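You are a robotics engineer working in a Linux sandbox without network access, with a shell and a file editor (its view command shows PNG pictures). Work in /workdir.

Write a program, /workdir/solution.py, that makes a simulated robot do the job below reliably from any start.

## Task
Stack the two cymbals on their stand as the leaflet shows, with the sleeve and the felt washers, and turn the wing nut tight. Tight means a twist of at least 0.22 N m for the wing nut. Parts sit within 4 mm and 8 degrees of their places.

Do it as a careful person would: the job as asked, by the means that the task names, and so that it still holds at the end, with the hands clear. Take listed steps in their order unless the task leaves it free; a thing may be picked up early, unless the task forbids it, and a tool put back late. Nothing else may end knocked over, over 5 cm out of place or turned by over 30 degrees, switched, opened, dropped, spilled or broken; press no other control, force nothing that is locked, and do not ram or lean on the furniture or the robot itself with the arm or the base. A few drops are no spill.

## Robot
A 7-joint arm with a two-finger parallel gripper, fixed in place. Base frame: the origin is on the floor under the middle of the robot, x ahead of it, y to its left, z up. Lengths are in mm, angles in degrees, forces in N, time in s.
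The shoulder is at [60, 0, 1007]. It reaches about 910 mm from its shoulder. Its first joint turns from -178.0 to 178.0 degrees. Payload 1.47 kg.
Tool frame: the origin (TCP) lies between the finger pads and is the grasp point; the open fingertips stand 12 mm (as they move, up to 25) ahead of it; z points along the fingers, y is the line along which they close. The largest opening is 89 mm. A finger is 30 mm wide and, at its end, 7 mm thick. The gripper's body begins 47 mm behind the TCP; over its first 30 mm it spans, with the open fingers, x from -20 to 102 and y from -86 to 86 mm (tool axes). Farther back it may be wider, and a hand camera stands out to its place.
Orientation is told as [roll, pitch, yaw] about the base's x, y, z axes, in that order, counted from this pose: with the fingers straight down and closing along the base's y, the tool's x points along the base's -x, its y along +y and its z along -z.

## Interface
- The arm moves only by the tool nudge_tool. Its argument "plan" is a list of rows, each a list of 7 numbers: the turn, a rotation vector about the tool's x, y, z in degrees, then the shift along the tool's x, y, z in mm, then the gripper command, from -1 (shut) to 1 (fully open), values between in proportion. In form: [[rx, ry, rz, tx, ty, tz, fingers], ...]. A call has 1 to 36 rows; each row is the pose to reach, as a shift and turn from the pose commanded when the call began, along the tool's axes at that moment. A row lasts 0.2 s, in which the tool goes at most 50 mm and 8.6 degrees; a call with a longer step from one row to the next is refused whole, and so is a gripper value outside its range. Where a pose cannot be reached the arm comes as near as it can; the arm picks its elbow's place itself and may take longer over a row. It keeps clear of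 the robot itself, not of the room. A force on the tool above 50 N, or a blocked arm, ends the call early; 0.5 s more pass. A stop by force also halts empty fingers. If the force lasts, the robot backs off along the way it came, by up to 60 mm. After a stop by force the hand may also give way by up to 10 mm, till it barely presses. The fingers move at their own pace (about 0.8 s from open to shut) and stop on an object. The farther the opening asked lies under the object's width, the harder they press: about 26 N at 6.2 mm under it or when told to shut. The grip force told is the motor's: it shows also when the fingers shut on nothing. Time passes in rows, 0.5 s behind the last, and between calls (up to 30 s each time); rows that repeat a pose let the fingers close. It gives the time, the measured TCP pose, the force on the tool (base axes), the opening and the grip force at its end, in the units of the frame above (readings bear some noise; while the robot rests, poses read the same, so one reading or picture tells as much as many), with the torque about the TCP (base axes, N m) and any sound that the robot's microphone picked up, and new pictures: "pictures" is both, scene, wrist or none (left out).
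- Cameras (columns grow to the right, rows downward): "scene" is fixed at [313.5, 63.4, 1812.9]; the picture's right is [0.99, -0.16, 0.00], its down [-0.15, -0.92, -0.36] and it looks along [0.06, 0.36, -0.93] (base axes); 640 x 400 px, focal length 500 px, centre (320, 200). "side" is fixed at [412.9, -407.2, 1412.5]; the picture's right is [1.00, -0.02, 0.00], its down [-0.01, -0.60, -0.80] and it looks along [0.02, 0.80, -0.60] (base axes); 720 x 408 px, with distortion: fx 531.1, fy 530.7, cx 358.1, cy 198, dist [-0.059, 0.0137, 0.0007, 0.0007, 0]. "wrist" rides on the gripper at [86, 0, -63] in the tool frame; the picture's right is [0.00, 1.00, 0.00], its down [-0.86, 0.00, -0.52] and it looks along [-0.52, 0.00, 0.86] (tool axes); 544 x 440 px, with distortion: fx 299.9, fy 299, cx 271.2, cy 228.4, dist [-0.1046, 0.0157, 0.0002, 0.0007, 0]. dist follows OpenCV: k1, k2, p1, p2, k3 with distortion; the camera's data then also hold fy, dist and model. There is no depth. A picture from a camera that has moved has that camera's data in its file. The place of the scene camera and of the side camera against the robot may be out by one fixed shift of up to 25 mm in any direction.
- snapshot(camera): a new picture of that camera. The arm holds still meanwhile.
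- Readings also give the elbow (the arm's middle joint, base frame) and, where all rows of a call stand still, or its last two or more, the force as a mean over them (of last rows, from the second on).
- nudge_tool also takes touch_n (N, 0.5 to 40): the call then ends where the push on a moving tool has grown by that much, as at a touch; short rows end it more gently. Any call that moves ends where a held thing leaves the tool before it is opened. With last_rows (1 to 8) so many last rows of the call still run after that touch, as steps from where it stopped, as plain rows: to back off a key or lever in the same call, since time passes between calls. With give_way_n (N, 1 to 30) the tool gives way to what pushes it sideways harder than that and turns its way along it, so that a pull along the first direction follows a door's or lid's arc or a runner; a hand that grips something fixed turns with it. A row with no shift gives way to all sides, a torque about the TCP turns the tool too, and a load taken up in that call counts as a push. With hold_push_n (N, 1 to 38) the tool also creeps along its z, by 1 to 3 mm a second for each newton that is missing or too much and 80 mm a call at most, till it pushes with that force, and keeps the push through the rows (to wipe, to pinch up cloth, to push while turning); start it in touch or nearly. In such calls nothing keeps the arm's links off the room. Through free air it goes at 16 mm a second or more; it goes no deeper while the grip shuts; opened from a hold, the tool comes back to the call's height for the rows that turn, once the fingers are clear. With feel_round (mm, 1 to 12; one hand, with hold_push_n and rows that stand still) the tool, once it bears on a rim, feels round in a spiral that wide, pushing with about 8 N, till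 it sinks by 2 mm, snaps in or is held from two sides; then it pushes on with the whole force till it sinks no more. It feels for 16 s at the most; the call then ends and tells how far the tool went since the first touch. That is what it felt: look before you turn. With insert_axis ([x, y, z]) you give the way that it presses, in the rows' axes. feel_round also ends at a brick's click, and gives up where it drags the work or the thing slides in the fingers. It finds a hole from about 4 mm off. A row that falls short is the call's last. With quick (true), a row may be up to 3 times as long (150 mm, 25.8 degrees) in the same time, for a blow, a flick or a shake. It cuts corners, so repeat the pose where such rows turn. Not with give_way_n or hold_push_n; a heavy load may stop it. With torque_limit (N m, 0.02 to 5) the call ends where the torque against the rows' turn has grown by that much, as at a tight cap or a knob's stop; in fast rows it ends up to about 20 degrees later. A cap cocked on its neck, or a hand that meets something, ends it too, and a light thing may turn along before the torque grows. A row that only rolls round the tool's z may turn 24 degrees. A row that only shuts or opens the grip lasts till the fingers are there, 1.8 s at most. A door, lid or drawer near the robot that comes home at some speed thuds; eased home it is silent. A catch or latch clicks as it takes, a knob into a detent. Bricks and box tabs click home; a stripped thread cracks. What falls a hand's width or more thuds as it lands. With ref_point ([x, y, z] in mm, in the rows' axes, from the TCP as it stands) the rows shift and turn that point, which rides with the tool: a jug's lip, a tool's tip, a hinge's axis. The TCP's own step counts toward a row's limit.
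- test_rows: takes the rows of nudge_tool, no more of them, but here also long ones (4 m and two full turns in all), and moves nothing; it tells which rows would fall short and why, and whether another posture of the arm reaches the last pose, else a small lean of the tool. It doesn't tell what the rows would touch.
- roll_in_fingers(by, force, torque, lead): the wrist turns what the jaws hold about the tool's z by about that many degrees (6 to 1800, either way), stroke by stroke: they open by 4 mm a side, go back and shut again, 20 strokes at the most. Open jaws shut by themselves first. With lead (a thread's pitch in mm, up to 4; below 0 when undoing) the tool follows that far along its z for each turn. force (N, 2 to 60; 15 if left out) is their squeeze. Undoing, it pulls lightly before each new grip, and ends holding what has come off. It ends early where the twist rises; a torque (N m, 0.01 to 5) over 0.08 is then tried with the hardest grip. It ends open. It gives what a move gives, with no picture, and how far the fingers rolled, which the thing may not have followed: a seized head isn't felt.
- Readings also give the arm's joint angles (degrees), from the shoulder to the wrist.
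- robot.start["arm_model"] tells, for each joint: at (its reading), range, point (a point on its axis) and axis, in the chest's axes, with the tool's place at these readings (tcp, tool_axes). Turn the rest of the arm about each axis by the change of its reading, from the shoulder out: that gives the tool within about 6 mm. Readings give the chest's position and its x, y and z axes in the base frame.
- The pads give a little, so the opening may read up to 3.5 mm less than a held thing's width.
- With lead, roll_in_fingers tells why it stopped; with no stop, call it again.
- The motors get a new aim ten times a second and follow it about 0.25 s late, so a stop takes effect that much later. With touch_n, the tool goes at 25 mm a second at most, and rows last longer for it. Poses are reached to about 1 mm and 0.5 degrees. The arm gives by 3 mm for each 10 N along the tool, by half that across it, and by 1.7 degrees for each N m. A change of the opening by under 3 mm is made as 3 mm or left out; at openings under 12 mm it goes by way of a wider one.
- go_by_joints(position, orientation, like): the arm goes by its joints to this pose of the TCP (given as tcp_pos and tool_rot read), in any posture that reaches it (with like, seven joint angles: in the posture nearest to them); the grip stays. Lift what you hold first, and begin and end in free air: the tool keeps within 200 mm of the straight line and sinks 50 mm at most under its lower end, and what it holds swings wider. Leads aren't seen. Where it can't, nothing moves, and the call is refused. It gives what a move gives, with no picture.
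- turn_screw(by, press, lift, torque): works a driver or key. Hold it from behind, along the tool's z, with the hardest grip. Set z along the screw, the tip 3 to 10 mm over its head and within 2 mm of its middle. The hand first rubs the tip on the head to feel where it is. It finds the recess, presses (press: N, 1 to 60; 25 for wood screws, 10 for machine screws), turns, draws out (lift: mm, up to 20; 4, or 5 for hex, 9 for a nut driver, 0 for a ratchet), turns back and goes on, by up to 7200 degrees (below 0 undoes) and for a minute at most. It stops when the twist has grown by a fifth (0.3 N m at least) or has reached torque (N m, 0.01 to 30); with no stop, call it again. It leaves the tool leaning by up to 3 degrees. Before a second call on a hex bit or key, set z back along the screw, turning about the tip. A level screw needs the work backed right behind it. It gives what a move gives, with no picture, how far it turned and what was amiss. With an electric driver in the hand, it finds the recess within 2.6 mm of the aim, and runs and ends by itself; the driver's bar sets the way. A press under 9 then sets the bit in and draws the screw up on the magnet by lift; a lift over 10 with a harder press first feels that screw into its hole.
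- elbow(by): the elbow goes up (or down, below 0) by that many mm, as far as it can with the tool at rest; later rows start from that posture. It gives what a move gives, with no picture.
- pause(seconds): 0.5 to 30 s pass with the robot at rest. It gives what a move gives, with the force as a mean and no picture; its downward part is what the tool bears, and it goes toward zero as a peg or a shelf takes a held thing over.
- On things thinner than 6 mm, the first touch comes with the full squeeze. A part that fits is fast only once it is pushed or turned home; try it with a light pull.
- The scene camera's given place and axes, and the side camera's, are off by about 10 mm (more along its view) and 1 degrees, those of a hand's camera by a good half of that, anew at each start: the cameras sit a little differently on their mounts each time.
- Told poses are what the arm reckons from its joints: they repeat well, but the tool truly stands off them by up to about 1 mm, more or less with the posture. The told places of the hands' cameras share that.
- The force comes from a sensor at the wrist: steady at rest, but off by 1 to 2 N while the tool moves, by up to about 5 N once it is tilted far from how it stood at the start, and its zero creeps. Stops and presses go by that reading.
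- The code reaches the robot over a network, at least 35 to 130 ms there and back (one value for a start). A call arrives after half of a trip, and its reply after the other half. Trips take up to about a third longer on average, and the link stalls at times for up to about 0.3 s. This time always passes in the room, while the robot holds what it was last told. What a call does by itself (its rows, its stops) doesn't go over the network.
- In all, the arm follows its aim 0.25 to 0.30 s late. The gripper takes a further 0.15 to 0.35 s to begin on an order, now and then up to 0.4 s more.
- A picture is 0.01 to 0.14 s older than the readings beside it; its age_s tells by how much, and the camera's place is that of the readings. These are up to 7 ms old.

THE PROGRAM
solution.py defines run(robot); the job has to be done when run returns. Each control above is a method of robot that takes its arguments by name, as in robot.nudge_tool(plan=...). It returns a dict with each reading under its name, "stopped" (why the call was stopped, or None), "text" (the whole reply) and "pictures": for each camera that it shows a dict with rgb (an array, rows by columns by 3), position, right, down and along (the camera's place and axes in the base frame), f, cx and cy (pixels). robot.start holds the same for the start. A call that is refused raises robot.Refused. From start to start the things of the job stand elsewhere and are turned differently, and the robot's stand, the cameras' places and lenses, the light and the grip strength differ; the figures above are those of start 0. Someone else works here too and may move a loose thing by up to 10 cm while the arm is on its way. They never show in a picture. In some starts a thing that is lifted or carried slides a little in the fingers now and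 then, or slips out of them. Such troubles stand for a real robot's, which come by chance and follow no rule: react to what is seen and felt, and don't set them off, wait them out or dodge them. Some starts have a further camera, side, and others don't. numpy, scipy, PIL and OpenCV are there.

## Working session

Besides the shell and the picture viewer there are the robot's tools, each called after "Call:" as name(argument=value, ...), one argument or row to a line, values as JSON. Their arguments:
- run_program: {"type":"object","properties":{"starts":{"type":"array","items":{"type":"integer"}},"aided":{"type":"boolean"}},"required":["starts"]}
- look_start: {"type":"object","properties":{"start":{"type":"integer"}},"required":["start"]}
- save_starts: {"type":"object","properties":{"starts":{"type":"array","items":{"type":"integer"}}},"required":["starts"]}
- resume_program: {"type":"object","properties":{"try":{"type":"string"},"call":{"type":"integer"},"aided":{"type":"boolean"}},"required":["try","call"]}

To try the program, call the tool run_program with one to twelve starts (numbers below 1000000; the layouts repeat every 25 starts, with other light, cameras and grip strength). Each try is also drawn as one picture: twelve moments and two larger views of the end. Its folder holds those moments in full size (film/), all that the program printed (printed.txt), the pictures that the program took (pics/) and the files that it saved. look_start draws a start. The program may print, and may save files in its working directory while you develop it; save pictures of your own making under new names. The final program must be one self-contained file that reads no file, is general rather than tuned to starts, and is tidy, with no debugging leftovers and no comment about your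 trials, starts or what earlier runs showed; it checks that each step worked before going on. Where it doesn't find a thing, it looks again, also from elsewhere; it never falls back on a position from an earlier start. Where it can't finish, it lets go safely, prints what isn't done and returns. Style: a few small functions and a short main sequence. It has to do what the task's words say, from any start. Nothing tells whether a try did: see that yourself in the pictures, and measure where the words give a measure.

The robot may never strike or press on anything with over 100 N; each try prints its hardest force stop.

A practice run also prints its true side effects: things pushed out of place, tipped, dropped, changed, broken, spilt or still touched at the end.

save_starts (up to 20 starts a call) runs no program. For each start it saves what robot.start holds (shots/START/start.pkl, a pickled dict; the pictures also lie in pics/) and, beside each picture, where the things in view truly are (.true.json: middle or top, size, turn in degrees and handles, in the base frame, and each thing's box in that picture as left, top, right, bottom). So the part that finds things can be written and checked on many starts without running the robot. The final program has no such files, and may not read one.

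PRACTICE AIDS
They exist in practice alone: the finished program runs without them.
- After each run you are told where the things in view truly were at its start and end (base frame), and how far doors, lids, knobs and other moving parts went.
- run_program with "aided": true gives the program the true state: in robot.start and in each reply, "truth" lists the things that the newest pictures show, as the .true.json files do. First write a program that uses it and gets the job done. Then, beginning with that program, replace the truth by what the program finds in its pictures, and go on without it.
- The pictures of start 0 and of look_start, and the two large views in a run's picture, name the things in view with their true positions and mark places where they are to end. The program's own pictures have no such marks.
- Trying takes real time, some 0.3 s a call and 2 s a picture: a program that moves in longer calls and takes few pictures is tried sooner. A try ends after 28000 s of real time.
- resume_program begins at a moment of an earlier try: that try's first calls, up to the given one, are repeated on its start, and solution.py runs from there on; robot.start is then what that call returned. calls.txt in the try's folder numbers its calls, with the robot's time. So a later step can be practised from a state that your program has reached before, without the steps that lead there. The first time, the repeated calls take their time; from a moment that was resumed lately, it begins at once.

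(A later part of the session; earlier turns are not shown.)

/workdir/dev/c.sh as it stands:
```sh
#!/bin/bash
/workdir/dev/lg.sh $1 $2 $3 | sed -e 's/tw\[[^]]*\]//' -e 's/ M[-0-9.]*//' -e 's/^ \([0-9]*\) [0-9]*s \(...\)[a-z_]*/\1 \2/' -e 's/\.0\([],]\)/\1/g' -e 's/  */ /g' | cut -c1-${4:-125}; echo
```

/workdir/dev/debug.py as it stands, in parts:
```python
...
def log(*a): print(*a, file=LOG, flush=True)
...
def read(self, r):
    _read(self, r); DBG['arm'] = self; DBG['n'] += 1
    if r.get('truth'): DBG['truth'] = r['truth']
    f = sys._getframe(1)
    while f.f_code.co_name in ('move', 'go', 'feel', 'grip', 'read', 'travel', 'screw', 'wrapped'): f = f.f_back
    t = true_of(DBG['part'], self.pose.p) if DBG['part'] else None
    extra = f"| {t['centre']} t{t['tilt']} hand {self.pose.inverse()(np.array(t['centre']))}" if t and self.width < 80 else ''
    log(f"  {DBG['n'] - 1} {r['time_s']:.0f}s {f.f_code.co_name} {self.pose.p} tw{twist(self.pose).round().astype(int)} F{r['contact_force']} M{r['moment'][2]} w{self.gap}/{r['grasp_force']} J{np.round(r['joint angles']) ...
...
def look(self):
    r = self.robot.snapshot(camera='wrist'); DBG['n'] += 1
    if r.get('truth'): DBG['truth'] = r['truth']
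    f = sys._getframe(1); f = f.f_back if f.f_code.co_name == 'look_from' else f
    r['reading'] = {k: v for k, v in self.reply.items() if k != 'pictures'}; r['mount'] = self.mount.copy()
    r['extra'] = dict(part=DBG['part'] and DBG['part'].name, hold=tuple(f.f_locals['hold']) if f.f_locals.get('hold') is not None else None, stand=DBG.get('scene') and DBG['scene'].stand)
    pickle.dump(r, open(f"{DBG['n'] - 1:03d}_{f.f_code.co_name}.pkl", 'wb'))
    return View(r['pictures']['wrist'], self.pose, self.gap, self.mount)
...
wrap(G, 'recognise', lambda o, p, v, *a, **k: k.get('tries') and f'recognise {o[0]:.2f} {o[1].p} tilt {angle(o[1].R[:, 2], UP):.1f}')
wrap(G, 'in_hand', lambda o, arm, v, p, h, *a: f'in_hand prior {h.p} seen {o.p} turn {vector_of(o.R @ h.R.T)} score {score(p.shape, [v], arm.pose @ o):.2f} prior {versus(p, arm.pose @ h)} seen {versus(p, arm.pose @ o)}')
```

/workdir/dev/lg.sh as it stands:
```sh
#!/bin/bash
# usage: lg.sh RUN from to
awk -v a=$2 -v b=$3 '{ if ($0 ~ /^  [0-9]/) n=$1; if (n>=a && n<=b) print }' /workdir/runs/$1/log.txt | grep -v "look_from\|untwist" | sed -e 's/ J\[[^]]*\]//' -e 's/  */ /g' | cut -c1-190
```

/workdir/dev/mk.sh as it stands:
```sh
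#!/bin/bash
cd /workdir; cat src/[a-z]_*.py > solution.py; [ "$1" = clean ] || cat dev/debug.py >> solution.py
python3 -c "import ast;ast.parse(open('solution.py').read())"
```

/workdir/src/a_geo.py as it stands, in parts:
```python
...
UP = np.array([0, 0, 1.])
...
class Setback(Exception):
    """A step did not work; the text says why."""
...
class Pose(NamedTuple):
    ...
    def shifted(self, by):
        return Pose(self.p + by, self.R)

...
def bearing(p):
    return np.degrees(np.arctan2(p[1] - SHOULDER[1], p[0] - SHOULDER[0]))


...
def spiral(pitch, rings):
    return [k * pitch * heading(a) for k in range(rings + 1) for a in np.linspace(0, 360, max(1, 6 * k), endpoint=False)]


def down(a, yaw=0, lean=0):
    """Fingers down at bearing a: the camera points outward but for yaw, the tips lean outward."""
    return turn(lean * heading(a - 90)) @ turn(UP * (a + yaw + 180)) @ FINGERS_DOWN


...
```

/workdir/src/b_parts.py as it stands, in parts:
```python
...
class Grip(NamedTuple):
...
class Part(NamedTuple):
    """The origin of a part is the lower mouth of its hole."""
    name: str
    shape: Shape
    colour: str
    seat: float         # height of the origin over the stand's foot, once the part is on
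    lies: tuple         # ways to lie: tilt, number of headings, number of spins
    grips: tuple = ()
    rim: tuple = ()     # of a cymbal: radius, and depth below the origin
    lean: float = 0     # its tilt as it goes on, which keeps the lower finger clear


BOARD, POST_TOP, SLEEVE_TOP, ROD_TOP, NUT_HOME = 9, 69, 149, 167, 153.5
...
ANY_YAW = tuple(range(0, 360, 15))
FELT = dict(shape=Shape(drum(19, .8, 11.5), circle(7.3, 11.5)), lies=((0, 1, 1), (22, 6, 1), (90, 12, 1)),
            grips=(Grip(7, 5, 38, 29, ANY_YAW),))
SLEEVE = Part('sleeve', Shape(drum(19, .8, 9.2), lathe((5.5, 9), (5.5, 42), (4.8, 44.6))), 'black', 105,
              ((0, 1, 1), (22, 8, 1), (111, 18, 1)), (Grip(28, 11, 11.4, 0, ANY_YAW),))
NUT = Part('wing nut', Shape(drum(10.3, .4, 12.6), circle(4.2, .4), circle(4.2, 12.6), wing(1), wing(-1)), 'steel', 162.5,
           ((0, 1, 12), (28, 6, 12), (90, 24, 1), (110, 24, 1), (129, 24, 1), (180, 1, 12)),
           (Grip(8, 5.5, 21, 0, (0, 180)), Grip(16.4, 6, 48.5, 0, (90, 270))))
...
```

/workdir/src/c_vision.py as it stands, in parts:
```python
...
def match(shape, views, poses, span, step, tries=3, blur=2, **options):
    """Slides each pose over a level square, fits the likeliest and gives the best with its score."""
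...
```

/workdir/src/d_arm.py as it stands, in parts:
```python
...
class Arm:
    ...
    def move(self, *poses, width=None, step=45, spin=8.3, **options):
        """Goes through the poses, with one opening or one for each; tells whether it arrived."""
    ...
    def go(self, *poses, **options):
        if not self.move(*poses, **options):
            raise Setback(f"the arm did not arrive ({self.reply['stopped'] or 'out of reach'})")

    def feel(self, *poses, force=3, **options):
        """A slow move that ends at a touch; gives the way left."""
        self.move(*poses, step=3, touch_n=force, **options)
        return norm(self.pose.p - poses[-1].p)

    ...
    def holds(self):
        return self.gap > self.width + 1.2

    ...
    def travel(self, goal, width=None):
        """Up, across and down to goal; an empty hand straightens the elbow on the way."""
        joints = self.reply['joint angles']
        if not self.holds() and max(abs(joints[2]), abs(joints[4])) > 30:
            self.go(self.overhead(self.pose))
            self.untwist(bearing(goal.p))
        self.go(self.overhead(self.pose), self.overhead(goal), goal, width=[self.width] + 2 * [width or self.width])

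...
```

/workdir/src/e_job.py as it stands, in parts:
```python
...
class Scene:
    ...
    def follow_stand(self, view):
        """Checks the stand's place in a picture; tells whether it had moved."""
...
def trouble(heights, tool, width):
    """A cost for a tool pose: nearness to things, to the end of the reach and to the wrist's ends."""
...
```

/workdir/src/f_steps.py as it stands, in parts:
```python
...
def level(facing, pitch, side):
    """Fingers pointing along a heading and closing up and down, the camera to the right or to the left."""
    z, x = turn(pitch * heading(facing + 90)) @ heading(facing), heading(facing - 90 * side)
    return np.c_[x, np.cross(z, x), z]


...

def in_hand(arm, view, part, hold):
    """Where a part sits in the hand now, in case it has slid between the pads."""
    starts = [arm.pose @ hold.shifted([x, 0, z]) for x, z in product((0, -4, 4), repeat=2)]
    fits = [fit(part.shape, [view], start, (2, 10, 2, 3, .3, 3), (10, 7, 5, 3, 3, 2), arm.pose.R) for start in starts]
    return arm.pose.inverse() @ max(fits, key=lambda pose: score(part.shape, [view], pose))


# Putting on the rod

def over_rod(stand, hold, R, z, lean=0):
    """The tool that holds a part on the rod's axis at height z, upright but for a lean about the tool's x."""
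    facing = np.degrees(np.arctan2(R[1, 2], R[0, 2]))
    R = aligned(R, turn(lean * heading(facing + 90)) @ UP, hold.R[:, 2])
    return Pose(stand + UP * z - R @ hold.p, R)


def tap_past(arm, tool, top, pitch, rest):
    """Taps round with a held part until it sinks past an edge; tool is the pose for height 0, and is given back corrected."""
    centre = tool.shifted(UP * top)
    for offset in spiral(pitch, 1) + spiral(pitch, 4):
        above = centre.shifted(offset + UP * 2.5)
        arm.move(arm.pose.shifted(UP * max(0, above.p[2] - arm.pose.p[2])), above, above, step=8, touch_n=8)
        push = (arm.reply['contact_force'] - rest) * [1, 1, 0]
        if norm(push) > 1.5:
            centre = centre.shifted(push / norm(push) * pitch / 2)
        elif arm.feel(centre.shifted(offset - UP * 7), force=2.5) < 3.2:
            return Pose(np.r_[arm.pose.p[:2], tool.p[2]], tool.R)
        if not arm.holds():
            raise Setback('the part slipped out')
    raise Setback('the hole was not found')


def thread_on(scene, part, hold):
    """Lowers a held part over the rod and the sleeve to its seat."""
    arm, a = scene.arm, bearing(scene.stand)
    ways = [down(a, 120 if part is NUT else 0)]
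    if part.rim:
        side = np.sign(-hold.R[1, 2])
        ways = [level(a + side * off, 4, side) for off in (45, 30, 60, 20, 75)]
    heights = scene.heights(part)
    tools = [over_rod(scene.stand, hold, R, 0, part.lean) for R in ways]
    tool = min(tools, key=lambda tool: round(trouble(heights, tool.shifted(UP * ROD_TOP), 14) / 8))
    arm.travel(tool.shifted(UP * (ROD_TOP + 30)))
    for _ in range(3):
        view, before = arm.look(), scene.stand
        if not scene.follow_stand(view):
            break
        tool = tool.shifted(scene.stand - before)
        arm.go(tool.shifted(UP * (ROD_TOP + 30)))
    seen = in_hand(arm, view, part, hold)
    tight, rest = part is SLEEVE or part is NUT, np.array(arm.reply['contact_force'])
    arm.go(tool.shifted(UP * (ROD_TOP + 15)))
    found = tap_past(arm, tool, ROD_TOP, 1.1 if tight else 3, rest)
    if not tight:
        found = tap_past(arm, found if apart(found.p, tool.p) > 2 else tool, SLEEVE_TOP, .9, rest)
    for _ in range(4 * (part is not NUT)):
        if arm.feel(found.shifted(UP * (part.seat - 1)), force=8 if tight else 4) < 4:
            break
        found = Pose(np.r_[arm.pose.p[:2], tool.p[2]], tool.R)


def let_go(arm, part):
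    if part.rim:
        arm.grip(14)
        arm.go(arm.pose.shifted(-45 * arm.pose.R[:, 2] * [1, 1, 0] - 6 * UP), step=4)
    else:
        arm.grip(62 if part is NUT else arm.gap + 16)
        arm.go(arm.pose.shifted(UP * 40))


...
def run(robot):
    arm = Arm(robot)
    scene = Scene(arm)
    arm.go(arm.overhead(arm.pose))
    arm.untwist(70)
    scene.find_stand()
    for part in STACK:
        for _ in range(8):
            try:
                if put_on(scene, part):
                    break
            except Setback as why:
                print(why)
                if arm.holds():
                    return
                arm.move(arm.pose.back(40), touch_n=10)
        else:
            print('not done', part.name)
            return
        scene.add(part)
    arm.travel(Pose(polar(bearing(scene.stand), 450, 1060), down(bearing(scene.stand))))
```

```bash
cd /workdir; grep -n "^recognise\|^survey\|^located\|^SETBACK in put" runs/019_start104/log.txt | tail -17 | head -10| cut -c1-160; grep -n "^recognise\|^survey\|^located\|^SETBACK in put" runs/019_start107/log.txt | sed -n 6,14p | cut -c1-220; dev/c.sh 019_start104 318 333; grep " tighten " runs/019_start10[04]/log.txt | python3 -c "
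import sys,re
L=[re.match(r'.*?: *(\d+) \S+ tighten \[(.*?)\] tw\[(.*?)\] F\[(.*?)\] M(\S+) w(\S+)/\S+ J\[.*?\] (.*?)\|',l) for l in sys.stdin]
for m in L:
    if float(m[6])<30 and (abs(float(m[5]))>.06): print(m[1],m[3].split()[2],m[5],'S' if m[7].strip() else '',end=' | ')
"
```

```text
272:recognise 0.53 [679.7 -11.9 749.5] tilt 1.1
273:located wing nut [679.6 -11.7 749.5] err [ 0.6  0.3 -0. ] tilt 0.0/0
284:SETBACK in put_on the arm did not arrive (stopped in row 17: the held thing left the tool; the commanded pose is now the measured one)
290:recognise 0.10 [658.6  -4.7 743.9] tilt 30.5
292:SETBACK in put_on the wing nut was not where it was expected
300:survey wing nu[455. 231. 762.]
304:recognise 0.19 [447.9 254.  760.6] tilt 76.7
306:SETBACK in put_on the wing nut was not where it was expected
314:survey wing nu[642.  95. 740.]
318:recognise 0.48 [641.5  96.1 741. ] tilt 1.9
70:recognise 0.85 [179.4 479.  748.8] tilt 0.9
71:located red felt [179.3 479.  748.7] err [ 0.3  1.  -0.3] tilt 0.0/0
85:SETBACK in put_on the arm did not arrive (stopped in row 10: the held thing left the tool; the commanded pose is now the measured one)
91:recognise 0.00 [171.1 458.2 765.4] tilt 88.1
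93:SETBACK in put_on the red felt was not where it was expected
101:survey large c[322. 606. 809.] small c[757. 179. 808.] red fel[280. 457. 748.] first b[191. 706. 738.] second [123. 641. 739.] wing nu[565. 100. 761.]
107:recognise 0.85 [280.9 455.5 748.8] tilt 0.9
108:located red felt [280.8 455.4 748.8] err [ 0.8  0.4 -0.2] tilt 0.0/0
144:recognise 0.75 [482.6 362.7 854.8] tilt 1.5
recognise 0.48 [641.5 96.1 741. ] tilt 1.9
located wing nut [641.6 95.8 740.9] err [0.6 0.8 0.4] tilt 0.0/0
320 pic [ 641.8 94.8 1009.6] F[-0.5, 0.6, -0.4] w88.7/0.0 
322 pic [641.4 95.6 844. ] F[-0.2, 0.5, 0.4] w60.8/0.1 | [641, 95, 752] t0 hand [ 0.6 0.7 92. ]
323 pic [640.7 95.5 798.8] F[-0.3, -0.1, 0.2] w60.8/0.1 | [641, 95, 752] t0 hand [ 0.7 -0. 46.8]
324 pic [641.5 95.5 774.1] F[-0.4, 0.6, 0.1] w60.8/0.1 | [641, 95, 752] t0 hand [ 0.3 0.7 22.1]
325 pic [641.6 95.6 774.3] F[-0.5, 0.4, 0.4] w48.8/26.0 | [641, 95, 752] t1 hand [ 0.4 0.8 22.3]
326 pic [641.4 95.8 799.3] F[-0.4, 0.3, -0.7] w48.8/26.0 | [641, 95, 777] t1 hand [ 0.7 0.7 22.3]
327 pic [640.8 94.9 844. ] F[-0.5, 0.3, -0.2] w48.8/25.4 | [641, 94, 821] t1 hand [ 1. 0.1 23. ]
328 set [514.3 68.8 802.9] F[-0.6, 0.1, -0.2] w48.8/25.7 | [514, 68, 785] t1 hand [-0.4 0.8 17.9]
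329 set [514.8 69.2 769.8] F[-0.7, 0.1, 0.2] w48.8/25.7 | [514, 69, 752] t1 hand [-0.8 0.1 17.8]
330 set [514.8 69.2 769.8] F[-0.7, 0, 0.5] w62.8/0.0 | [514, 69, 752] t0 hand [-0.8 0.1 17.8]
331 set [514.2 68.9 838.9] F[-0.3, 0.1, -0.1] w62.8/0.0 | [514, 69, 752] t0 hand [-0.2 0. 86.9]
== wing nut

377 -25 -0.09 S | 378 -23 0.12  | 379 -20 0.13  | 380 -17 0.2  | 381 -14 0.19  | 382 -11 0.15  | 383 -8 0.1  | 384 -5 0.1  | 385 -2 0.07  | 389 10 0.15  | 390 13 0.25  | 391 16 0.24  | 394 25 0.08  | 395 28 0.14  | 396 31 0.07  | 400 43 0.07  | 401 46 0.07  | 402 49 0.16  | 403 52 0.21  | 404 55 0.44  | 410 51 0.57  | 
```

```bash
cd /workdir; python3 - <<'E'
s=open('src/f_steps.py').read()
a=s.index('def in_hand'); b=s.index('# Putting on the rod')
s=s[:a]+s[b:]
a=s.index('def tap_past'); b=s.index('def let_go')
s=s[:a]+'''def lower(arm, tool, z, force=2.5):
    """Lowers the hand till it touches; tool is its pose for height 0. Gives the height reached."""
    arm.feel(tool.shifted(UP * z), force=force)
    return arm.pose.p[2] - tool.p[2]


def tap_past(arm, tool, top, offsets, depth):
    """Taps at the offsets until the held part sinks past an edge; gives tool with the offset that passed."""
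    z = top
    for offset in offsets:
        tool_there = tool.shifted(offset)
        above = tool_there.shifted(UP * (max(z, top - 2) + 3.5))
        arm.move(arm.pose.shifted(UP * max(0, above.p[2] - arm.pose.p[2])), above, above, step=8, touch_n=6)
        z = lower(arm, tool_there, top - depth - 4)
        if not arm.holds():
            raise Setback('the part slipped out')
        if z < top - depth:
            return tool_there


def centred(arm, tool):
    """Feels for the rod from both ends of two lines across the hole; gives tool with the rod in the middle."""
    z = UP * (arm.pose.p[2] - tool.p[2])
    for line in (tool.R[:, 0], np.cross(UP, tool.R[:, 0])):
        ends = []
        for sign in (1, -1):
            arm.move(tool.shifted(z), touch_n=6)
            arm.move(tool.shifted(z + sign * 7 * line), step=1.5, touch_n=2.2)
            ends.append((arm.pose.p - tool.p) @ line)
        tool = tool.shifted(np.mean(ends) * line)
        log('centred', np.round(ends, 1))
    arm.move(tool.shifted(z), tool.shifted(z), touch_n=6)
    return tool


def hover_over_rod(scene, part, hold):
    """Carries a part to the stand, wherever that is by then; gives the tool's pose for height 0."""
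    arm, a, heights = scene.arm, bearing(scene.stand), scene.heights(part)
    ways = [down(a, 120 if part is NUT else 0)]
    if part.rim:
        side = np.sign(-hold.R[1, 2])
        ways = [level(a + side * off, 4, side) for off in (45, 30, 60, 20, 75)]
    tools = [over_rod(scene.stand, hold, R, 0, part.lean) for R in ways]
    tool = min(tools, key=lambda tool: round(trouble(heights, tool.shifted(UP * ROD_TOP), 14) / 8))
    arm.travel(tool.shifted(UP * (ROD_TOP + 30)))
    return hover_over_rod(scene, part, hold) if scene.follow_stand(arm.look()) else tool


def thread_on(scene, part, hold):
    """Lowers a held part over the rod and the sleeve. It may have slid in the hand, so all is done by touch."""
    arm, tool = scene.arm, hover_over_rod(scene, part, hold)
    if part.rim:
        arm.go(tool.shifted(UP * (ROD_TOP + 12)))
        tool = tap_past(arm, tool, ROD_TOP, spiral(2.5, 6), 5)
    else:
        aside = tool.shifted(5 * tool.R[:, 1])
        arm.go(aside.shifted(UP * (ROD_TOP + 25)))
        slid = lower(arm, aside, ROD_TOP - 15) - ROD_TOP
        log('slid', round(slid, 1))
        if slid < -13:
            raise Setback('the rod was not felt')
        tool = tool.shifted(UP * slid)
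        tool = tap_past(arm, tool, ROD_TOP, spiral(1, 1) + spiral(2.2 if part.soft else 1, 4), 2.5 if part is NUT else 5)
    if not tool:
        raise Setback(f'the {part.name} did not go over the rod')
    for _ in range(4 if part.rim else part.soft):
        tool = centred(arm, tool)
        if part.soft or (passed := tap_past(arm, tool, SLEEVE_TOP, spiral(.7, 1) + spiral(.9, 1)[1:], 4)):
            tool = tool if part.soft else passed
            break
    for _ in range(4 if part is SLEEVE else part is not NUT):
        if lower(arm, tool, part.seat - 1, 2.5 if part.soft else 6) < part.seat + 2:
            break
        tool = Pose(np.r_[arm.pose.p[:2], tool.p[2]], tool.R)


'''+s[b:]
s=s.replace("    thread_on(scene, part, hold)\n","    del scene.places[part]\n    thread_on(scene, part, hold)\n")
s=s.replace("for _ in range(8):\n            try:","for _ in range(12):\n            try:")
open('src/f_steps.py','w').write(s)
s=open('src/b_parts.py').read()
s=s.replace("    lean: float = 0 ","    soft: bool = False\n    lean: float = 0 ").replace("grips=(Grip(7, 5, 38, 29, ANY_YAW),))","grips=(Grip(7, 5, 38, 29, ANY_YAW),), soft=True)")
open('src/b_parts.py','w').write(s)
s=open('dev/debug.py').read()
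s='\n'.join(l for l in s.split('\n') if "'in_hand'" not in l)
s=s.replace("'screw', 'wrapped')","'screw', 'wrapped', 'lower')")
open('dev/debug.py','w').write(s)
E
cat > dev/sum.sh <<'E'
#!/bin/bash
for r in "$@"; do echo -n "#### $r"; awk '{ if ($0 ~ /^  [0-9]/) {n=$1; if ($3!=last) {if (last ~ /tap_past|tighten|set_down|flat/) printf "%s:%d@%d ", substr(last,1,3), c, n; c=0; last=$3}; c++; if ($3=="hover_over_rod" && match($0,/hand \[.*\]/)) {h=substr($0,RSTART+5); gsub(/ +/," ",h); printf "%s ", h}} else if ($0 ~ /^SETBACK in put_on|^follow True/) printf "!!%s@%d ", substr($0,18,60), n; else if ($0 ~ /^slid/) printf "slid%s ", $2; else if ($0 ~ /^==/ && $0!=p) {p=$0; printf "\n%s: ", $2} }' /workdir/runs/$r/log.txt | sed 's/the arm did not arrive (stopped in row [0-9]*: the held thing[a-z ]*/SLIPOUT/g'; echo; done
E
dev/mk.sh
```

```text
(no output)
```

Call:
run_program(
  starts=[107,119,105,109,110,116],
  aided=true,
)

```text
start 107: the program ran to its end; ended at 573 s after 332 calls; force stops 0; side effects: none; picture: runs/022_start107/film.png
truly, at the start (base frame, mm): cymbal stand middle [482.0, 362.0, 823.0], turned -32.0 degrees; cymbal sleeve middle [620.0, 52.0, 771.0], turned -177.0 degrees; red felt washer middle [179.0, 478.0, 755.0], turned -105.0 degrees; large cymbal middle [322.0, 606.0, 800.0], turned -43.0 degrees; black felt washer middle [190.0, 704.0, 746.0], turned -42.0 degrees; small cymbal middle [756.0, 180.0, 801.0], turned -41.0 degrees; black felt washer middle [122.0, 639.0, 746.0], turned 170.0 degrees; wing nut middle [564.0, 99.0, 761.0], turned 144.0 degrees
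truly, at the end (base frame, mm): cymbal stand middle [482.0, 362.0, 823.0], turned -32.0 degrees; cymbal sleeve middle [482.0, 362.0, 867.0], turned -135.0 degrees; red felt washer middle [483.0, 362.0, 861.0], turned -96.0 degrees; large cymbal middle [483.0, 361.0, 858.0], turned -54.0 degrees; black felt washer middle [483.0, 362.0, 875.0], turned 173.0 degrees; small cymbal middle [482.0, 361.0, 873.0], turned -1.0 degrees; black felt washer middle [483.0, 362.0, 889.0], turned 121.0 degrees; wing nut middle [432.0, 235.0, 750.0], turned -104.0 degrees; cymbal board middle [720.0, 139.0, 779.0], turned -41.0 degrees
the arm did not arrive (stopped in row 10: the held thing left the tool; the commanded pose is now the measured one)
the arm did not arrive (stopped in row 12: the held thing left the tool; the commanded pose is now the measured one)
the arm did not arrive (stopped in row 9: the held thing left the tool; the commanded pose is now the measured one)

start 119: the program ran to its end; ended at 461 s after 236 calls; force stops 0; side effects: none; picture: runs/022_start119/film.png
truly, at the start (base frame, mm): cymbal stand middle [463.0, 311.0, 823.0], turned -73.0 degrees; cymbal sleeve middle [741.0, -46.0, 762.0], turned 151.0 degrees; red felt washer middle [333.0, 447.0, 746.0], turned 159.0 degrees; large cymbal middle [279.0, 576.0, 800.0], turned -45.0 degrees; black felt washer middle [122.0, 636.0, 746.0], turned -30.0 degrees; small cymbal middle [720.0, 147.0, 801.0], turned -47.0 degrees; black felt washer middle [248.0, 418.0, 755.0], turned -64.0 degrees; wing nut middle [697.0, 33.0, 761.0], turned 33.0 degrees; felt board middle [247.0, 544.0, 779.0], turned -45.0 degrees
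truly, at the end (base frame, mm): cymbal stand middle [463.0, 311.0, 823.0], turned -73.0 degrees; cymbal sleeve middle [464.0, 310.0, 867.0], turned -170.0 degrees; red felt washer middle [333.0, 447.0, 746.0], turned 159.0 degrees; large cymbal middle [279.0, 576.0, 800.0], turned -45.0 degrees; black felt washer middle [122.0, 636.0, 746.0], turned -30.0 degrees; small cymbal middle [720.0, 147.0, 801.0], turned -47.0 degrees; black felt washer middle [248.0, 418.0, 755.0], turned -64.0 degrees; wing nut middle [697.0, 33.0, 761.0], turned 33.0 degrees; cymbal board middle [680.0, 110.0, 779.0], turned -47.0 degrees; blue synth plug middle [902.0, 116.0, 747.0], turned -45.0 degrees; blue synth plug middle [920.0, 99.0, 747.0], turned -45.0 degrees
the sleeve was not where it was expected
the sleeve was not where it was expected
the sleeve was not where it was expected
the sleeve was not where it was expected
the sleeve was not seen
the sleeve was not seen
the sleeve was not where it was expected
the sleeve was not where it was expected
the sleeve was not where it was expected
the sleeve was not where it was expected
the sleeve was not seen
not done sleeve

start 105: the program ran to its end; ended at 768 s after 373 calls; force stops 0; side effects: none; picture: runs/022_start105/film.png
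truly, at the start (base frame, mm): cymbal stand middle [620.0, 334.0, 823.0], turned -34.0 degrees; cymbal sleeve middle [863.0, -110.0, 762.0], turned 69.0 degrees; red felt washer middle [414.0, 380.0, 746.0], turned -161.0 degrees; large cymbal middle [420.0, 576.0, 800.0], turned -45.0 degrees; black felt washer middle [260.0, 666.0, 746.0], turned -164.0 degrees; small cymbal middle [862.0, 156.0, 801.0], turned -47.0 degrees; black felt washer middle [323.0, 435.0, 755.0], turned -150.0 degrees; wing nut middle [746.0, 183.0, 761.0], turned -75.0 degrees; felt board middle [389.0, 545.0, 779.0], turned -45.0 degrees
truly, at the end (base frame, mm): cymbal stand middle [621.0, 335.0, 823.0], turned -34.0 degrees; cymbal sleeve middle [620.0, 335.0, 867.0], turned 118.0 degrees; red felt washer middle [621.0, 334.0, 861.0], turned 103.0 degrees; large cymbal middle [620.0, 334.0, 857.0], turned -59.0 degrees; black felt washer middle [621.0, 335.0, 888.0], turned 154.0 degrees; small cymbal middle [620.0, 334.0, 872.0], turned -13.0 degrees; black felt washer middle [620.0, 334.0, 874.0], turned 135.0 degrees; wing nut middle [621.0, 335.0, 905.0], turned -136.0 degrees; felt board middle [389.0, 545.0, 779.0], turned -45.0 degrees

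start 109: the program ran to its end; ended at 896 s after 437 calls; force stops 0; side effects: none; picture: runs/022_start109/film.png
truly, at the start (base frame, mm): cymbal stand middle [521.0, 292.0, 823.0], turned -58.0 degrees; cymbal sleeve middle [625.0, 42.0, 771.0], turned -74.0 degrees; red felt washer middle [256.0, 455.0, 755.0], turned 58.0 degrees; large cymbal middle [348.0, 534.0, 800.0], turned -50.0 degrees; black felt washer middle [230.0, 577.0, 754.0], turned -148.0 degrees; small cymbal middle [733.0, 100.0, 801.0], turned -47.0 degrees; black felt washer middle [331.0, 376.0, 754.0], turned -169.0 degrees; wing nut middle [806.0, -30.0, 752.0], turned 49.0 degrees; felt board middle [314.0, 505.0, 779.0], turned -50.0 degrees
truly, at the end (base frame, mm): cymbal stand middle [521.0, 292.0, 823.0], turned -58.0 degrees; cymbal sleeve middle [521.0, 292.0, 867.0], turned -37.0 degrees; red felt washer middle [521.0, 292.0, 861.0], turned -134.0 degrees; large cymbal middle [520.0, 292.0, 857.0], turned -82.0 degrees; black felt washer middle [521.0, 292.0, 888.0], turned 119.0 degrees; small cymbal middle [520.0, 291.0, 872.0], turned -11.0 degrees; black felt washer middle [521.0, 291.0, 874.0], turned 82.0 degrees; wing nut middle [521.0, 292.0, 905.0], turned -157.0 degrees; felt board middle [315.0, 506.0, 779.0], turned -50.0 degrees; cymbal board middle [693.0, 62.0, 779.0], turned -47.0 degrees
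the fingers did not get the red felt
the red felt was not where it was expected
the arm did not arrive (out of reach)

start 110: the program ran to its end; ended at 942 s after 469 calls; force stops 0; side effects: none; picture: runs/022_start110/film.png
truly, at the start (base frame, mm): cymbal stand middle [525.0, 260.0, 823.0], turned -43.0 degrees; cymbal sleeve middle [770.0, -164.0, 762.0], turned -46.0 degrees; red felt washer middle [276.0, 276.0, 751.0], turned -23.0 degrees; large cymbal middle [350.0, 506.0, 800.0], turned -45.0 degrees; black felt washer middle [100.0, 473.0, 746.0], turned 146.0 degrees; small cymbal middle [762.0, 79.0, 801.0], turned -43.0 degrees; black felt washer middle [317.0, 349.0, 755.0], turned 148.0 degrees; wing nut middle [605.0, 59.0, 761.0], turned -165.0 degrees; felt board middle [318.0, 474.0, 779.0], turned -45.0 degrees
truly, at the end (base frame, mm): cymbal stand middle [524.0, 260.0, 823.0], turned -43.0 degrees; cymbal sleeve middle [524.0, 260.0, 867.0], turned 0.0 degrees; red felt washer middle [524.0, 260.0, 861.0], turned -50.0 degrees; large cymbal middle [524.0, 259.0, 857.0], turned -63.0 degrees; black felt washer middle [524.0, 260.0, 888.0], turned 97.0 degrees; small cymbal middle [523.0, 259.0, 873.0], turned -7.0 degrees; black felt washer middle [524.0, 260.0, 874.0], turned 117.0 degrees; wing nut middle [524.0, 260.0, 906.0], turned -80.0 degrees; felt board middle [318.0, 474.0, 779.0], turned -45.0 degrees
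the fingers did not get the red felt
the red felt was not where it was expected
the red felt was not seen
the arm did not arrive (out of reach)
the arm did not arrive (out of reach)
the arm did not arrive (out of reach)
the arm did not arrive (out of reach)

start 116: the program ran to its end; ended at 470 s after 242 calls; force stops 0; side effects: none; picture: runs/022_start116/film.png
truly, at the start (base frame, mm): cymbal stand middle [626.0, 304.0, 823.0], turned -38.0 degrees; cymbal sleeve middle [751.0, -56.0, 762.0], turned 37.0 degrees; red felt washer middle [382.0, 403.0, 755.0], turned 94.0 degrees; large cymbal middle [419.0, 559.0, 800.0], turned -46.0 degrees; black felt washer middle [217.0, 492.0, 755.0], turned 8.0 degrees; small cymbal middle [855.0, 166.0, 801.0], turned -45.0 degrees; black felt washer middle [199.0, 584.0, 746.0], turned 66.0 degrees; wing nut middle [810.0, 251.0, 761.0], turned 60.0 degrees; felt board middle [387.0, 527.0, 779.0], turned -46.0 degrees
truly, at the end (base frame, mm): cymbal stand middle [626.0, 304.0, 823.0], turned -38.0 degrees; cymbal sleeve middle [626.0, 304.0, 867.0], turned 63.0 degrees; red felt washer middle [382.0, 403.0, 755.0], turned 94.0 degrees; large cymbal middle [419.0, 559.0, 800.0], turned -46.0 degrees; black felt washer middle [217.0, 492.0, 755.0], turned 8.0 degrees; small cymbal middle [855.0, 166.0, 801.0], turned -45.0 degrees; black felt washer middle [199.0, 584.0, 746.0], turned 66.0 degrees; wing nut middle [810.0, 251.0, 761.0], turned 60.0 degrees; cymbal board middle [816.0, 127.0, 779.0], turned -45.0 degrees
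the sleeve was not where it was expected
the sleeve was not where it was expected
the sleeve was not where it was expected
the sleeve was not where it was expected
the sleeve was not where it was expected
the sleeve was not where it was expected
the sleeve was not where it was expected
the sleeve was not where it was expected
the sleeve was not where it was expected
the sleeve was not where it was expected
the sleeve was not seen
not done sleeve
```

```bash
cd /workdir; ls; ls runs | tail -20; wc -l src/*.py dev/*.py; cat dev/mk.sh; cat dev/sum.sh; cat dev/c.sh; cat dev/lg.sh
```

```text
dev
pics
runs
shots
solution.py
src
start0
015_start72
015_start73
015_start74
016_start20
016_start45
017_start20
017_start45
018_start20
019_start100
019_start104
019_start107
019_start119
020_start107
021_start107
022_start105
022_start107
022_start109
022_start110
022_start116
022_start119
  125 src/a_geo.py
  106 src/b_parts.py
  181 src/c_vision.py
   87 src/d_arm.py
  142 src/e_job.py
  279 src/f_steps.py
   42 dev/base.py
   47 dev/base2.py
   33 dev/collect.py
   34 dev/collect2.py
   55 dev/debug.py
   45 dev/explore1.py
   21 dev/explore2.py
    8 dev/leaf.py
   26 dev/meas.py
   20 dev/mont.py
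   33 dev/off.py
   19 dev/off2.py
   21 dev/shapes.py
    9 dev/show.py
   12 dev/t1.py
   22 dev/t2.py
   14 dev/t3.py
   29 dev/t4.py
    8 dev/t5.py
   16 dev/t6.py
   25 dev/t7.py
   30 dev/t8.py
   12 dev/t9.py
   13 dev/tr.py
  149 dev/vis.py
 1663 total
#!/bin/bash
cd /workdir; cat src/[a-z]_*.py > solution.py; [ "$1" = clean ] || cat dev/debug.py >> solution.py
python3 -c "import ast;ast.parse(open('solution.py').read())"
#!/bin/bash
for r in "$@"; do echo -n "#### $r"; awk '{ if ($0 ~ /^  [0-9]/) {n=$1; if ($3!=last) {if (last ~ /tap_past|tighten|set_down|flat/) printf "%s:%d@%d ", substr(last,1,3), c, n; c=0; last=$3}; c++; if ($3=="hover_over_rod" && match($0,/hand \[.*\]/)) {h=substr($0,RSTART+5); gsub(/ +/," ",h); printf "%s ", h}} else if ($0 ~ /^SETBACK in put_on|^follow True/) printf "!!%s@%d ", substr($0,18,60), n; else if ($0 ~ /^slid/) printf "slid%s ", $2; else if ($0 ~ /^==/ && $0!=p) {p=$0; printf "\n%s: ", $2} }' /workdir/runs/$r/log.txt | sed 's/the arm did not arrive (stopped in row [0-9]*: the held thing[a-z ]*/SLIPOUT/g'; echo; done
#!/bin/bash
/workdir/dev/lg.sh $1 $2 $3 | sed -e 's/tw\[[^]]*\]//' -e 's/ M[-0-9.]*//' -e 's/^ \([0-9]*\) [0-9]*s \(...\)[a-z_]*/\1 \2/' -e 's/\.0\([],]\)/\1/g' -e 's/  */ /g' | cut -c1-${4:-125}; echo
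#!/bin/bash
# usage: lg.sh RUN from to
awk -v a=$2 -v b=$3 '{ if ($0 ~ /^  [0-9]/) n=$1; if (n>=a && n<=b) print }' /workdir/runs/$1/log.txt | grep -v "look_from\|untwist" | sed -e 's/ J\[[^]]*\]//' -e 's/  */ /g' | cut -c1-190
```

```bash
cd /workdir; cat src/a_geo.py src/b_parts.py
```

```text
"""Stacks two cymbals, a sleeve and three felts on their stand and turns the wing nut tight.

Things are found with the wrist camera by fitting edge models to its pictures; the camera's mount is
calibrated on the stand first. Lengths are in mm, angles in degrees, forces in N.
"""
from itertools import product
from typing import NamedTuple

import cv2
import numpy as np
from scipy import ndimage
from scipy.spatial import ConvexHull
from scipy.spatial.transform import Rotation

norm = np.linalg.norm
UP = np.array([0, 0, 1.])
SHOULDER = np.array([60, 0, 1007.])
FINGERS_DOWN = np.diag([-1., 1, -1])
OPEN = 88.9


class Setback(Exception):
    """A step did not work; the text says why."""


# Geometry

class Pose(NamedTuple):
    p: np.ndarray
    R: np.ndarray = np.eye(3)

    def __call__(self, points):
        return self.p + points @ self.R.T

    def __matmul__(self, other):
        return Pose(self(other.p), self.R @ other.R)

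    def inverse(self):
        return Pose(-self.p @ self.R, self.R.T)

    def shifted(self, by):
        return Pose(self.p + by, self.R)

    def back(self, by):
        return self.shifted(-by * self.R[:, 2])


def turn(vector):
    return Rotation.from_rotvec(vector, degrees=True).as_matrix()


def vector_of(R):
    return Rotation.from_matrix(R).as_rotvec(degrees=True)


def angle(a, b):
    return np.degrees(np.arctan2(norm(np.cross(a, b)), a @ b))


def heading(a):
    return np.array([np.cos(np.radians(a)), np.sin(np.radians(a)), 0])


def apart(a, b):
    return norm((a - b)[..., :2], axis=-1)


def bearing(p):
    return np.degrees(np.arctan2(p[1] - SHOULDER[1], p[0] - SHOULDER[0]))


def polar(a, r, z):
    return np.r_[SHOULDER[:2], z] + r * heading(a)


def spiral(pitch, rings):
    return [k * pitch * heading(a) for k in range(rings + 1) for a in np.linspace(0, 360, max(1, 6 * k), endpoint=False)]


def down(a, yaw=0, lean=0):
    """Fingers down at bearing a: the camera points outward but for yaw, the tips lean outward."""
    return turn(lean * heading(a - 90)) @ turn(UP * (a + yaw + 180)) @ FINGERS_DOWN


def twist(tool):
    """The tool's turn away from the wrist's middle posture."""
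    return vector_of(down(bearing(tool.p)).T @ tool.R)


def stretch(tool):
    """Distance from the shoulder to the wrist; the straight arm gives 649."""
    v = tool.back(247).p - SHOULDER
    along = v @ tool.R[:, 2]
    return np.hypot(np.sqrt(v @ v - along ** 2) - 76, along)


def between(a, b, step, spin):
    """Poses from a to b that go round the shoulder and keep off the last joint's ends."""
    ends = [np.r_[bearing(t.p), apart(t.p, SHOULDER), t.p[2], twist(t)] for t in (a, b)]
    count = 1
    while True:
        way = [Pose(polar(*q[:3]), down(q[0]) @ turn(q[3:])) for q in np.linspace(*ends, count + 1)]
        excess = max(max(norm(t.p - s.p) / step, norm(vector_of(s.R.T @ t.R)) / spin) for s, t in zip(way, way[1:]))
        if excess <= 1:
            return way[1:]
        count = int(np.ceil(count * excess))


def tip(width):
    """How far the fingertips stand ahead of the TCP."""
    return np.sqrt(55 ** 2 - (width / 2 - 9) ** 2) - 29.7


def finger(width, side):
    outline = (0, 38), (0, 0), (7, 0), (10, 11), (13, 22), (22, 34), (32, 47), (42, 60), (15, 70)
    return np.array([[x, side * (width / 2 + y), tip(width) - z] for x in (-15, -5, 5, 15) for y, z in outline])


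def hand(width):
    """Points on the fingers, the housing and the camera, in the tool frame."""
    housing = [[44, 57, 0] * heading(a) - UP * z for a in range(0, 360, 15) for z in range(80, 300, 15)]
    camera = [[x, y, -42] for x in range(-24, 110, 12) for y in range(-30, 31, 12)]
    return np.vstack([finger(width, 1), finger(width, -1), housing, camera])


# The things of the job

class Shape:
    """A union of convex pieces, kept as face planes and as points along the edges."""

    def __init__(self, *pieces):
        self.pieces, self.corners, self.planes, rows = pieces, np.vstack(pieces), [], []
        for corners in pieces:
            hull = ConvexHull(corners)
            self.planes.append(np.unique(hull.equations.round(3), axis=0))
            for (face, k), other in np.ndenumerate(hull.neighbors):
                n, m = hull.equations[[face, other], :3]
                a, b = corners[np.delete(hull.simplices[face], k)]
                if face < other and n @ m < .9999:
                    count = int(norm(b - a) / 3 + .9)
                    rows += [(a + (b - a) * (i + .5) / count, (b - a) / norm(b - a), n, m) for i in range(count)]
        self.points, self.along, self.left, self.right = np.moveaxis(rows, 1, 0)
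        self.sharp = (self.left * self.right).sum(1) < .7

    def edges(self, eye):
        """The outline and the sharp edges that show from eye: points and directions."""
        sight = eye - self.points
        left, right = (self.left * sight).sum(1) > 0, (self.right * sight).sum(1) > 0
        i = np.flatnonzero((left != right) | (left & self.sharp))
        for planes in self.planes:
            rate = sight[i] @ planes[:, :3].T + 1e-9
            t = -(self.points[i] @ planes[:, :3].T + planes[:, 3]) / rate
            i = i[np.where(rate < 0, t, 0).max(1) + .002 > np.where(rate > 0, t, 1).min(1)]
        return self.points[i], self.along[i]


def lathe(*profile):
    angles = np.linspace(0, 360, int(20 + .6 * profile[0][0]), endpoint=False)
    return np.array([r * heading(a) + UP * z for r, z in profile for a in angles])


def drum(r, low, high):
    return lathe((r, low), (r, high))


def circle(r, z):
    return drum(r, z - .02, z + .02)


def wing(side):
    outline = (7.2, 12.6), (18.5, 22.4), (22.2, 22.4), (24.2, 16.4), (17, 5.8), (9.5, 3.2)
    return np.array([[side * x, y, z] for x, z in outline for y in (-2, 2)])


def cymbal(r, drop):
    return Shape(lathe((r, -drop), (35, -9)), lathe((35, -9), (23, .5), (12, 2)))


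class Grip(NamedTuple):
    centre: float       # height on the part's axis at which the pads close
    depth: float        # how far the fingertips reach past that point
    width: float
    squeeze: float      # the opening asked
    yaws: tuple         # turns of the closing line about the part's axis


class Part(NamedTuple):
    """The origin of a part is the lower mouth of its hole."""
    name: str
    shape: Shape
    colour: str
    seat: float         # height of the origin over the stand's foot, once the part is on
    lies: tuple         # ways to lie: tilt, number of headings, number of spins
    grips: tuple = ()
    rim: tuple = ()     # of a cymbal: radius, and depth below the origin
    soft: bool = False
    lean: float = 0     # its tilt as it goes on, which keeps the lower finger clear


BOARD, POST_TOP, SLEEVE_TOP, ROD_TOP, NUT_HOME = 9, 69, 149, 167, 153.5
FOOT = Shape(drum(81.5, 0, 9))
STAND = Shape(*FOOT.pieces, circle(13.1, 105), lathe((3.8, 137), (3.8, 166.2), (3.2, ROD_TOP)))
POST = Shape(drum(16, -60, 0), drum(5, 0, 10))
ANY_YAW = tuple(range(0, 360, 15))
FELT = dict(shape=Shape(drum(19, .8, 11.5), circle(7.3, 11.5)), lies=((0, 1, 1), (22, 6, 1), (90, 12, 1)),
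            grips=(Grip(7, 5, 38, 29, ANY_YAW),), soft=True)
SLEEVE = Part('sleeve', Shape(drum(19, .8, 9.2), lathe((5.5, 9), (5.5, 42), (4.8, 44.6))), 'black', 105,
              ((0, 1, 1), (22, 8, 1), (111, 18, 1)), (Grip(28, 11, 11.4, 0, ANY_YAW),))
NUT = Part('wing nut', Shape(drum(10.3, .4, 12.6), circle(4.2, .4), circle(4.2, 12.6), wing(1), wing(-1)), 'steel', 162.5,
           ((0, 1, 12), (28, 6, 12), (90, 24, 1), (110, 24, 1), (129, 24, 1), (180, 1, 12)),
           (Grip(8, 5.5, 21, 0, (0, 180)), Grip(16.4, 6, 48.5, 0, (90, 270))))
STACK = (SLEEVE,
         Part('red felt', colour='red', seat=115, **FELT),
         Part('large cymbal', cymbal(100, 18.7), 'brass', 127, ((0, 1, 1),), rim=(100, 20), lean=4),
         Part('first black felt', colour='black', seat=129, **FELT),
         Part('small cymbal', cymbal(75, 15), 'brass', 141, ((0, 1, 1),), rim=(75, 17), lean=10),
         Part('second black felt', colour='black', seat=143, **FELT),
         NUT)


def resting(part, table):
    """The poses in which a part may lie, but for its place on the table."""
    poses = [Pose(UP * (table + POST_TOP))] if part.rim else []
    for tilt, headings, spins in part.lies:
        for i, j in np.ndindex(headings, spins):
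            R = turn(UP * i * 360 / headings) @ turn([tilt, 0, 0]) @ turn(UP * j * 180 / spins)
            floor = table - (part.shape.corners @ R[2]).min()
            poses += [Pose(UP * (floor + lift), R) for lift in ([0] if 0 < tilt < 60 else [0, BOARD])]
    return poses
```

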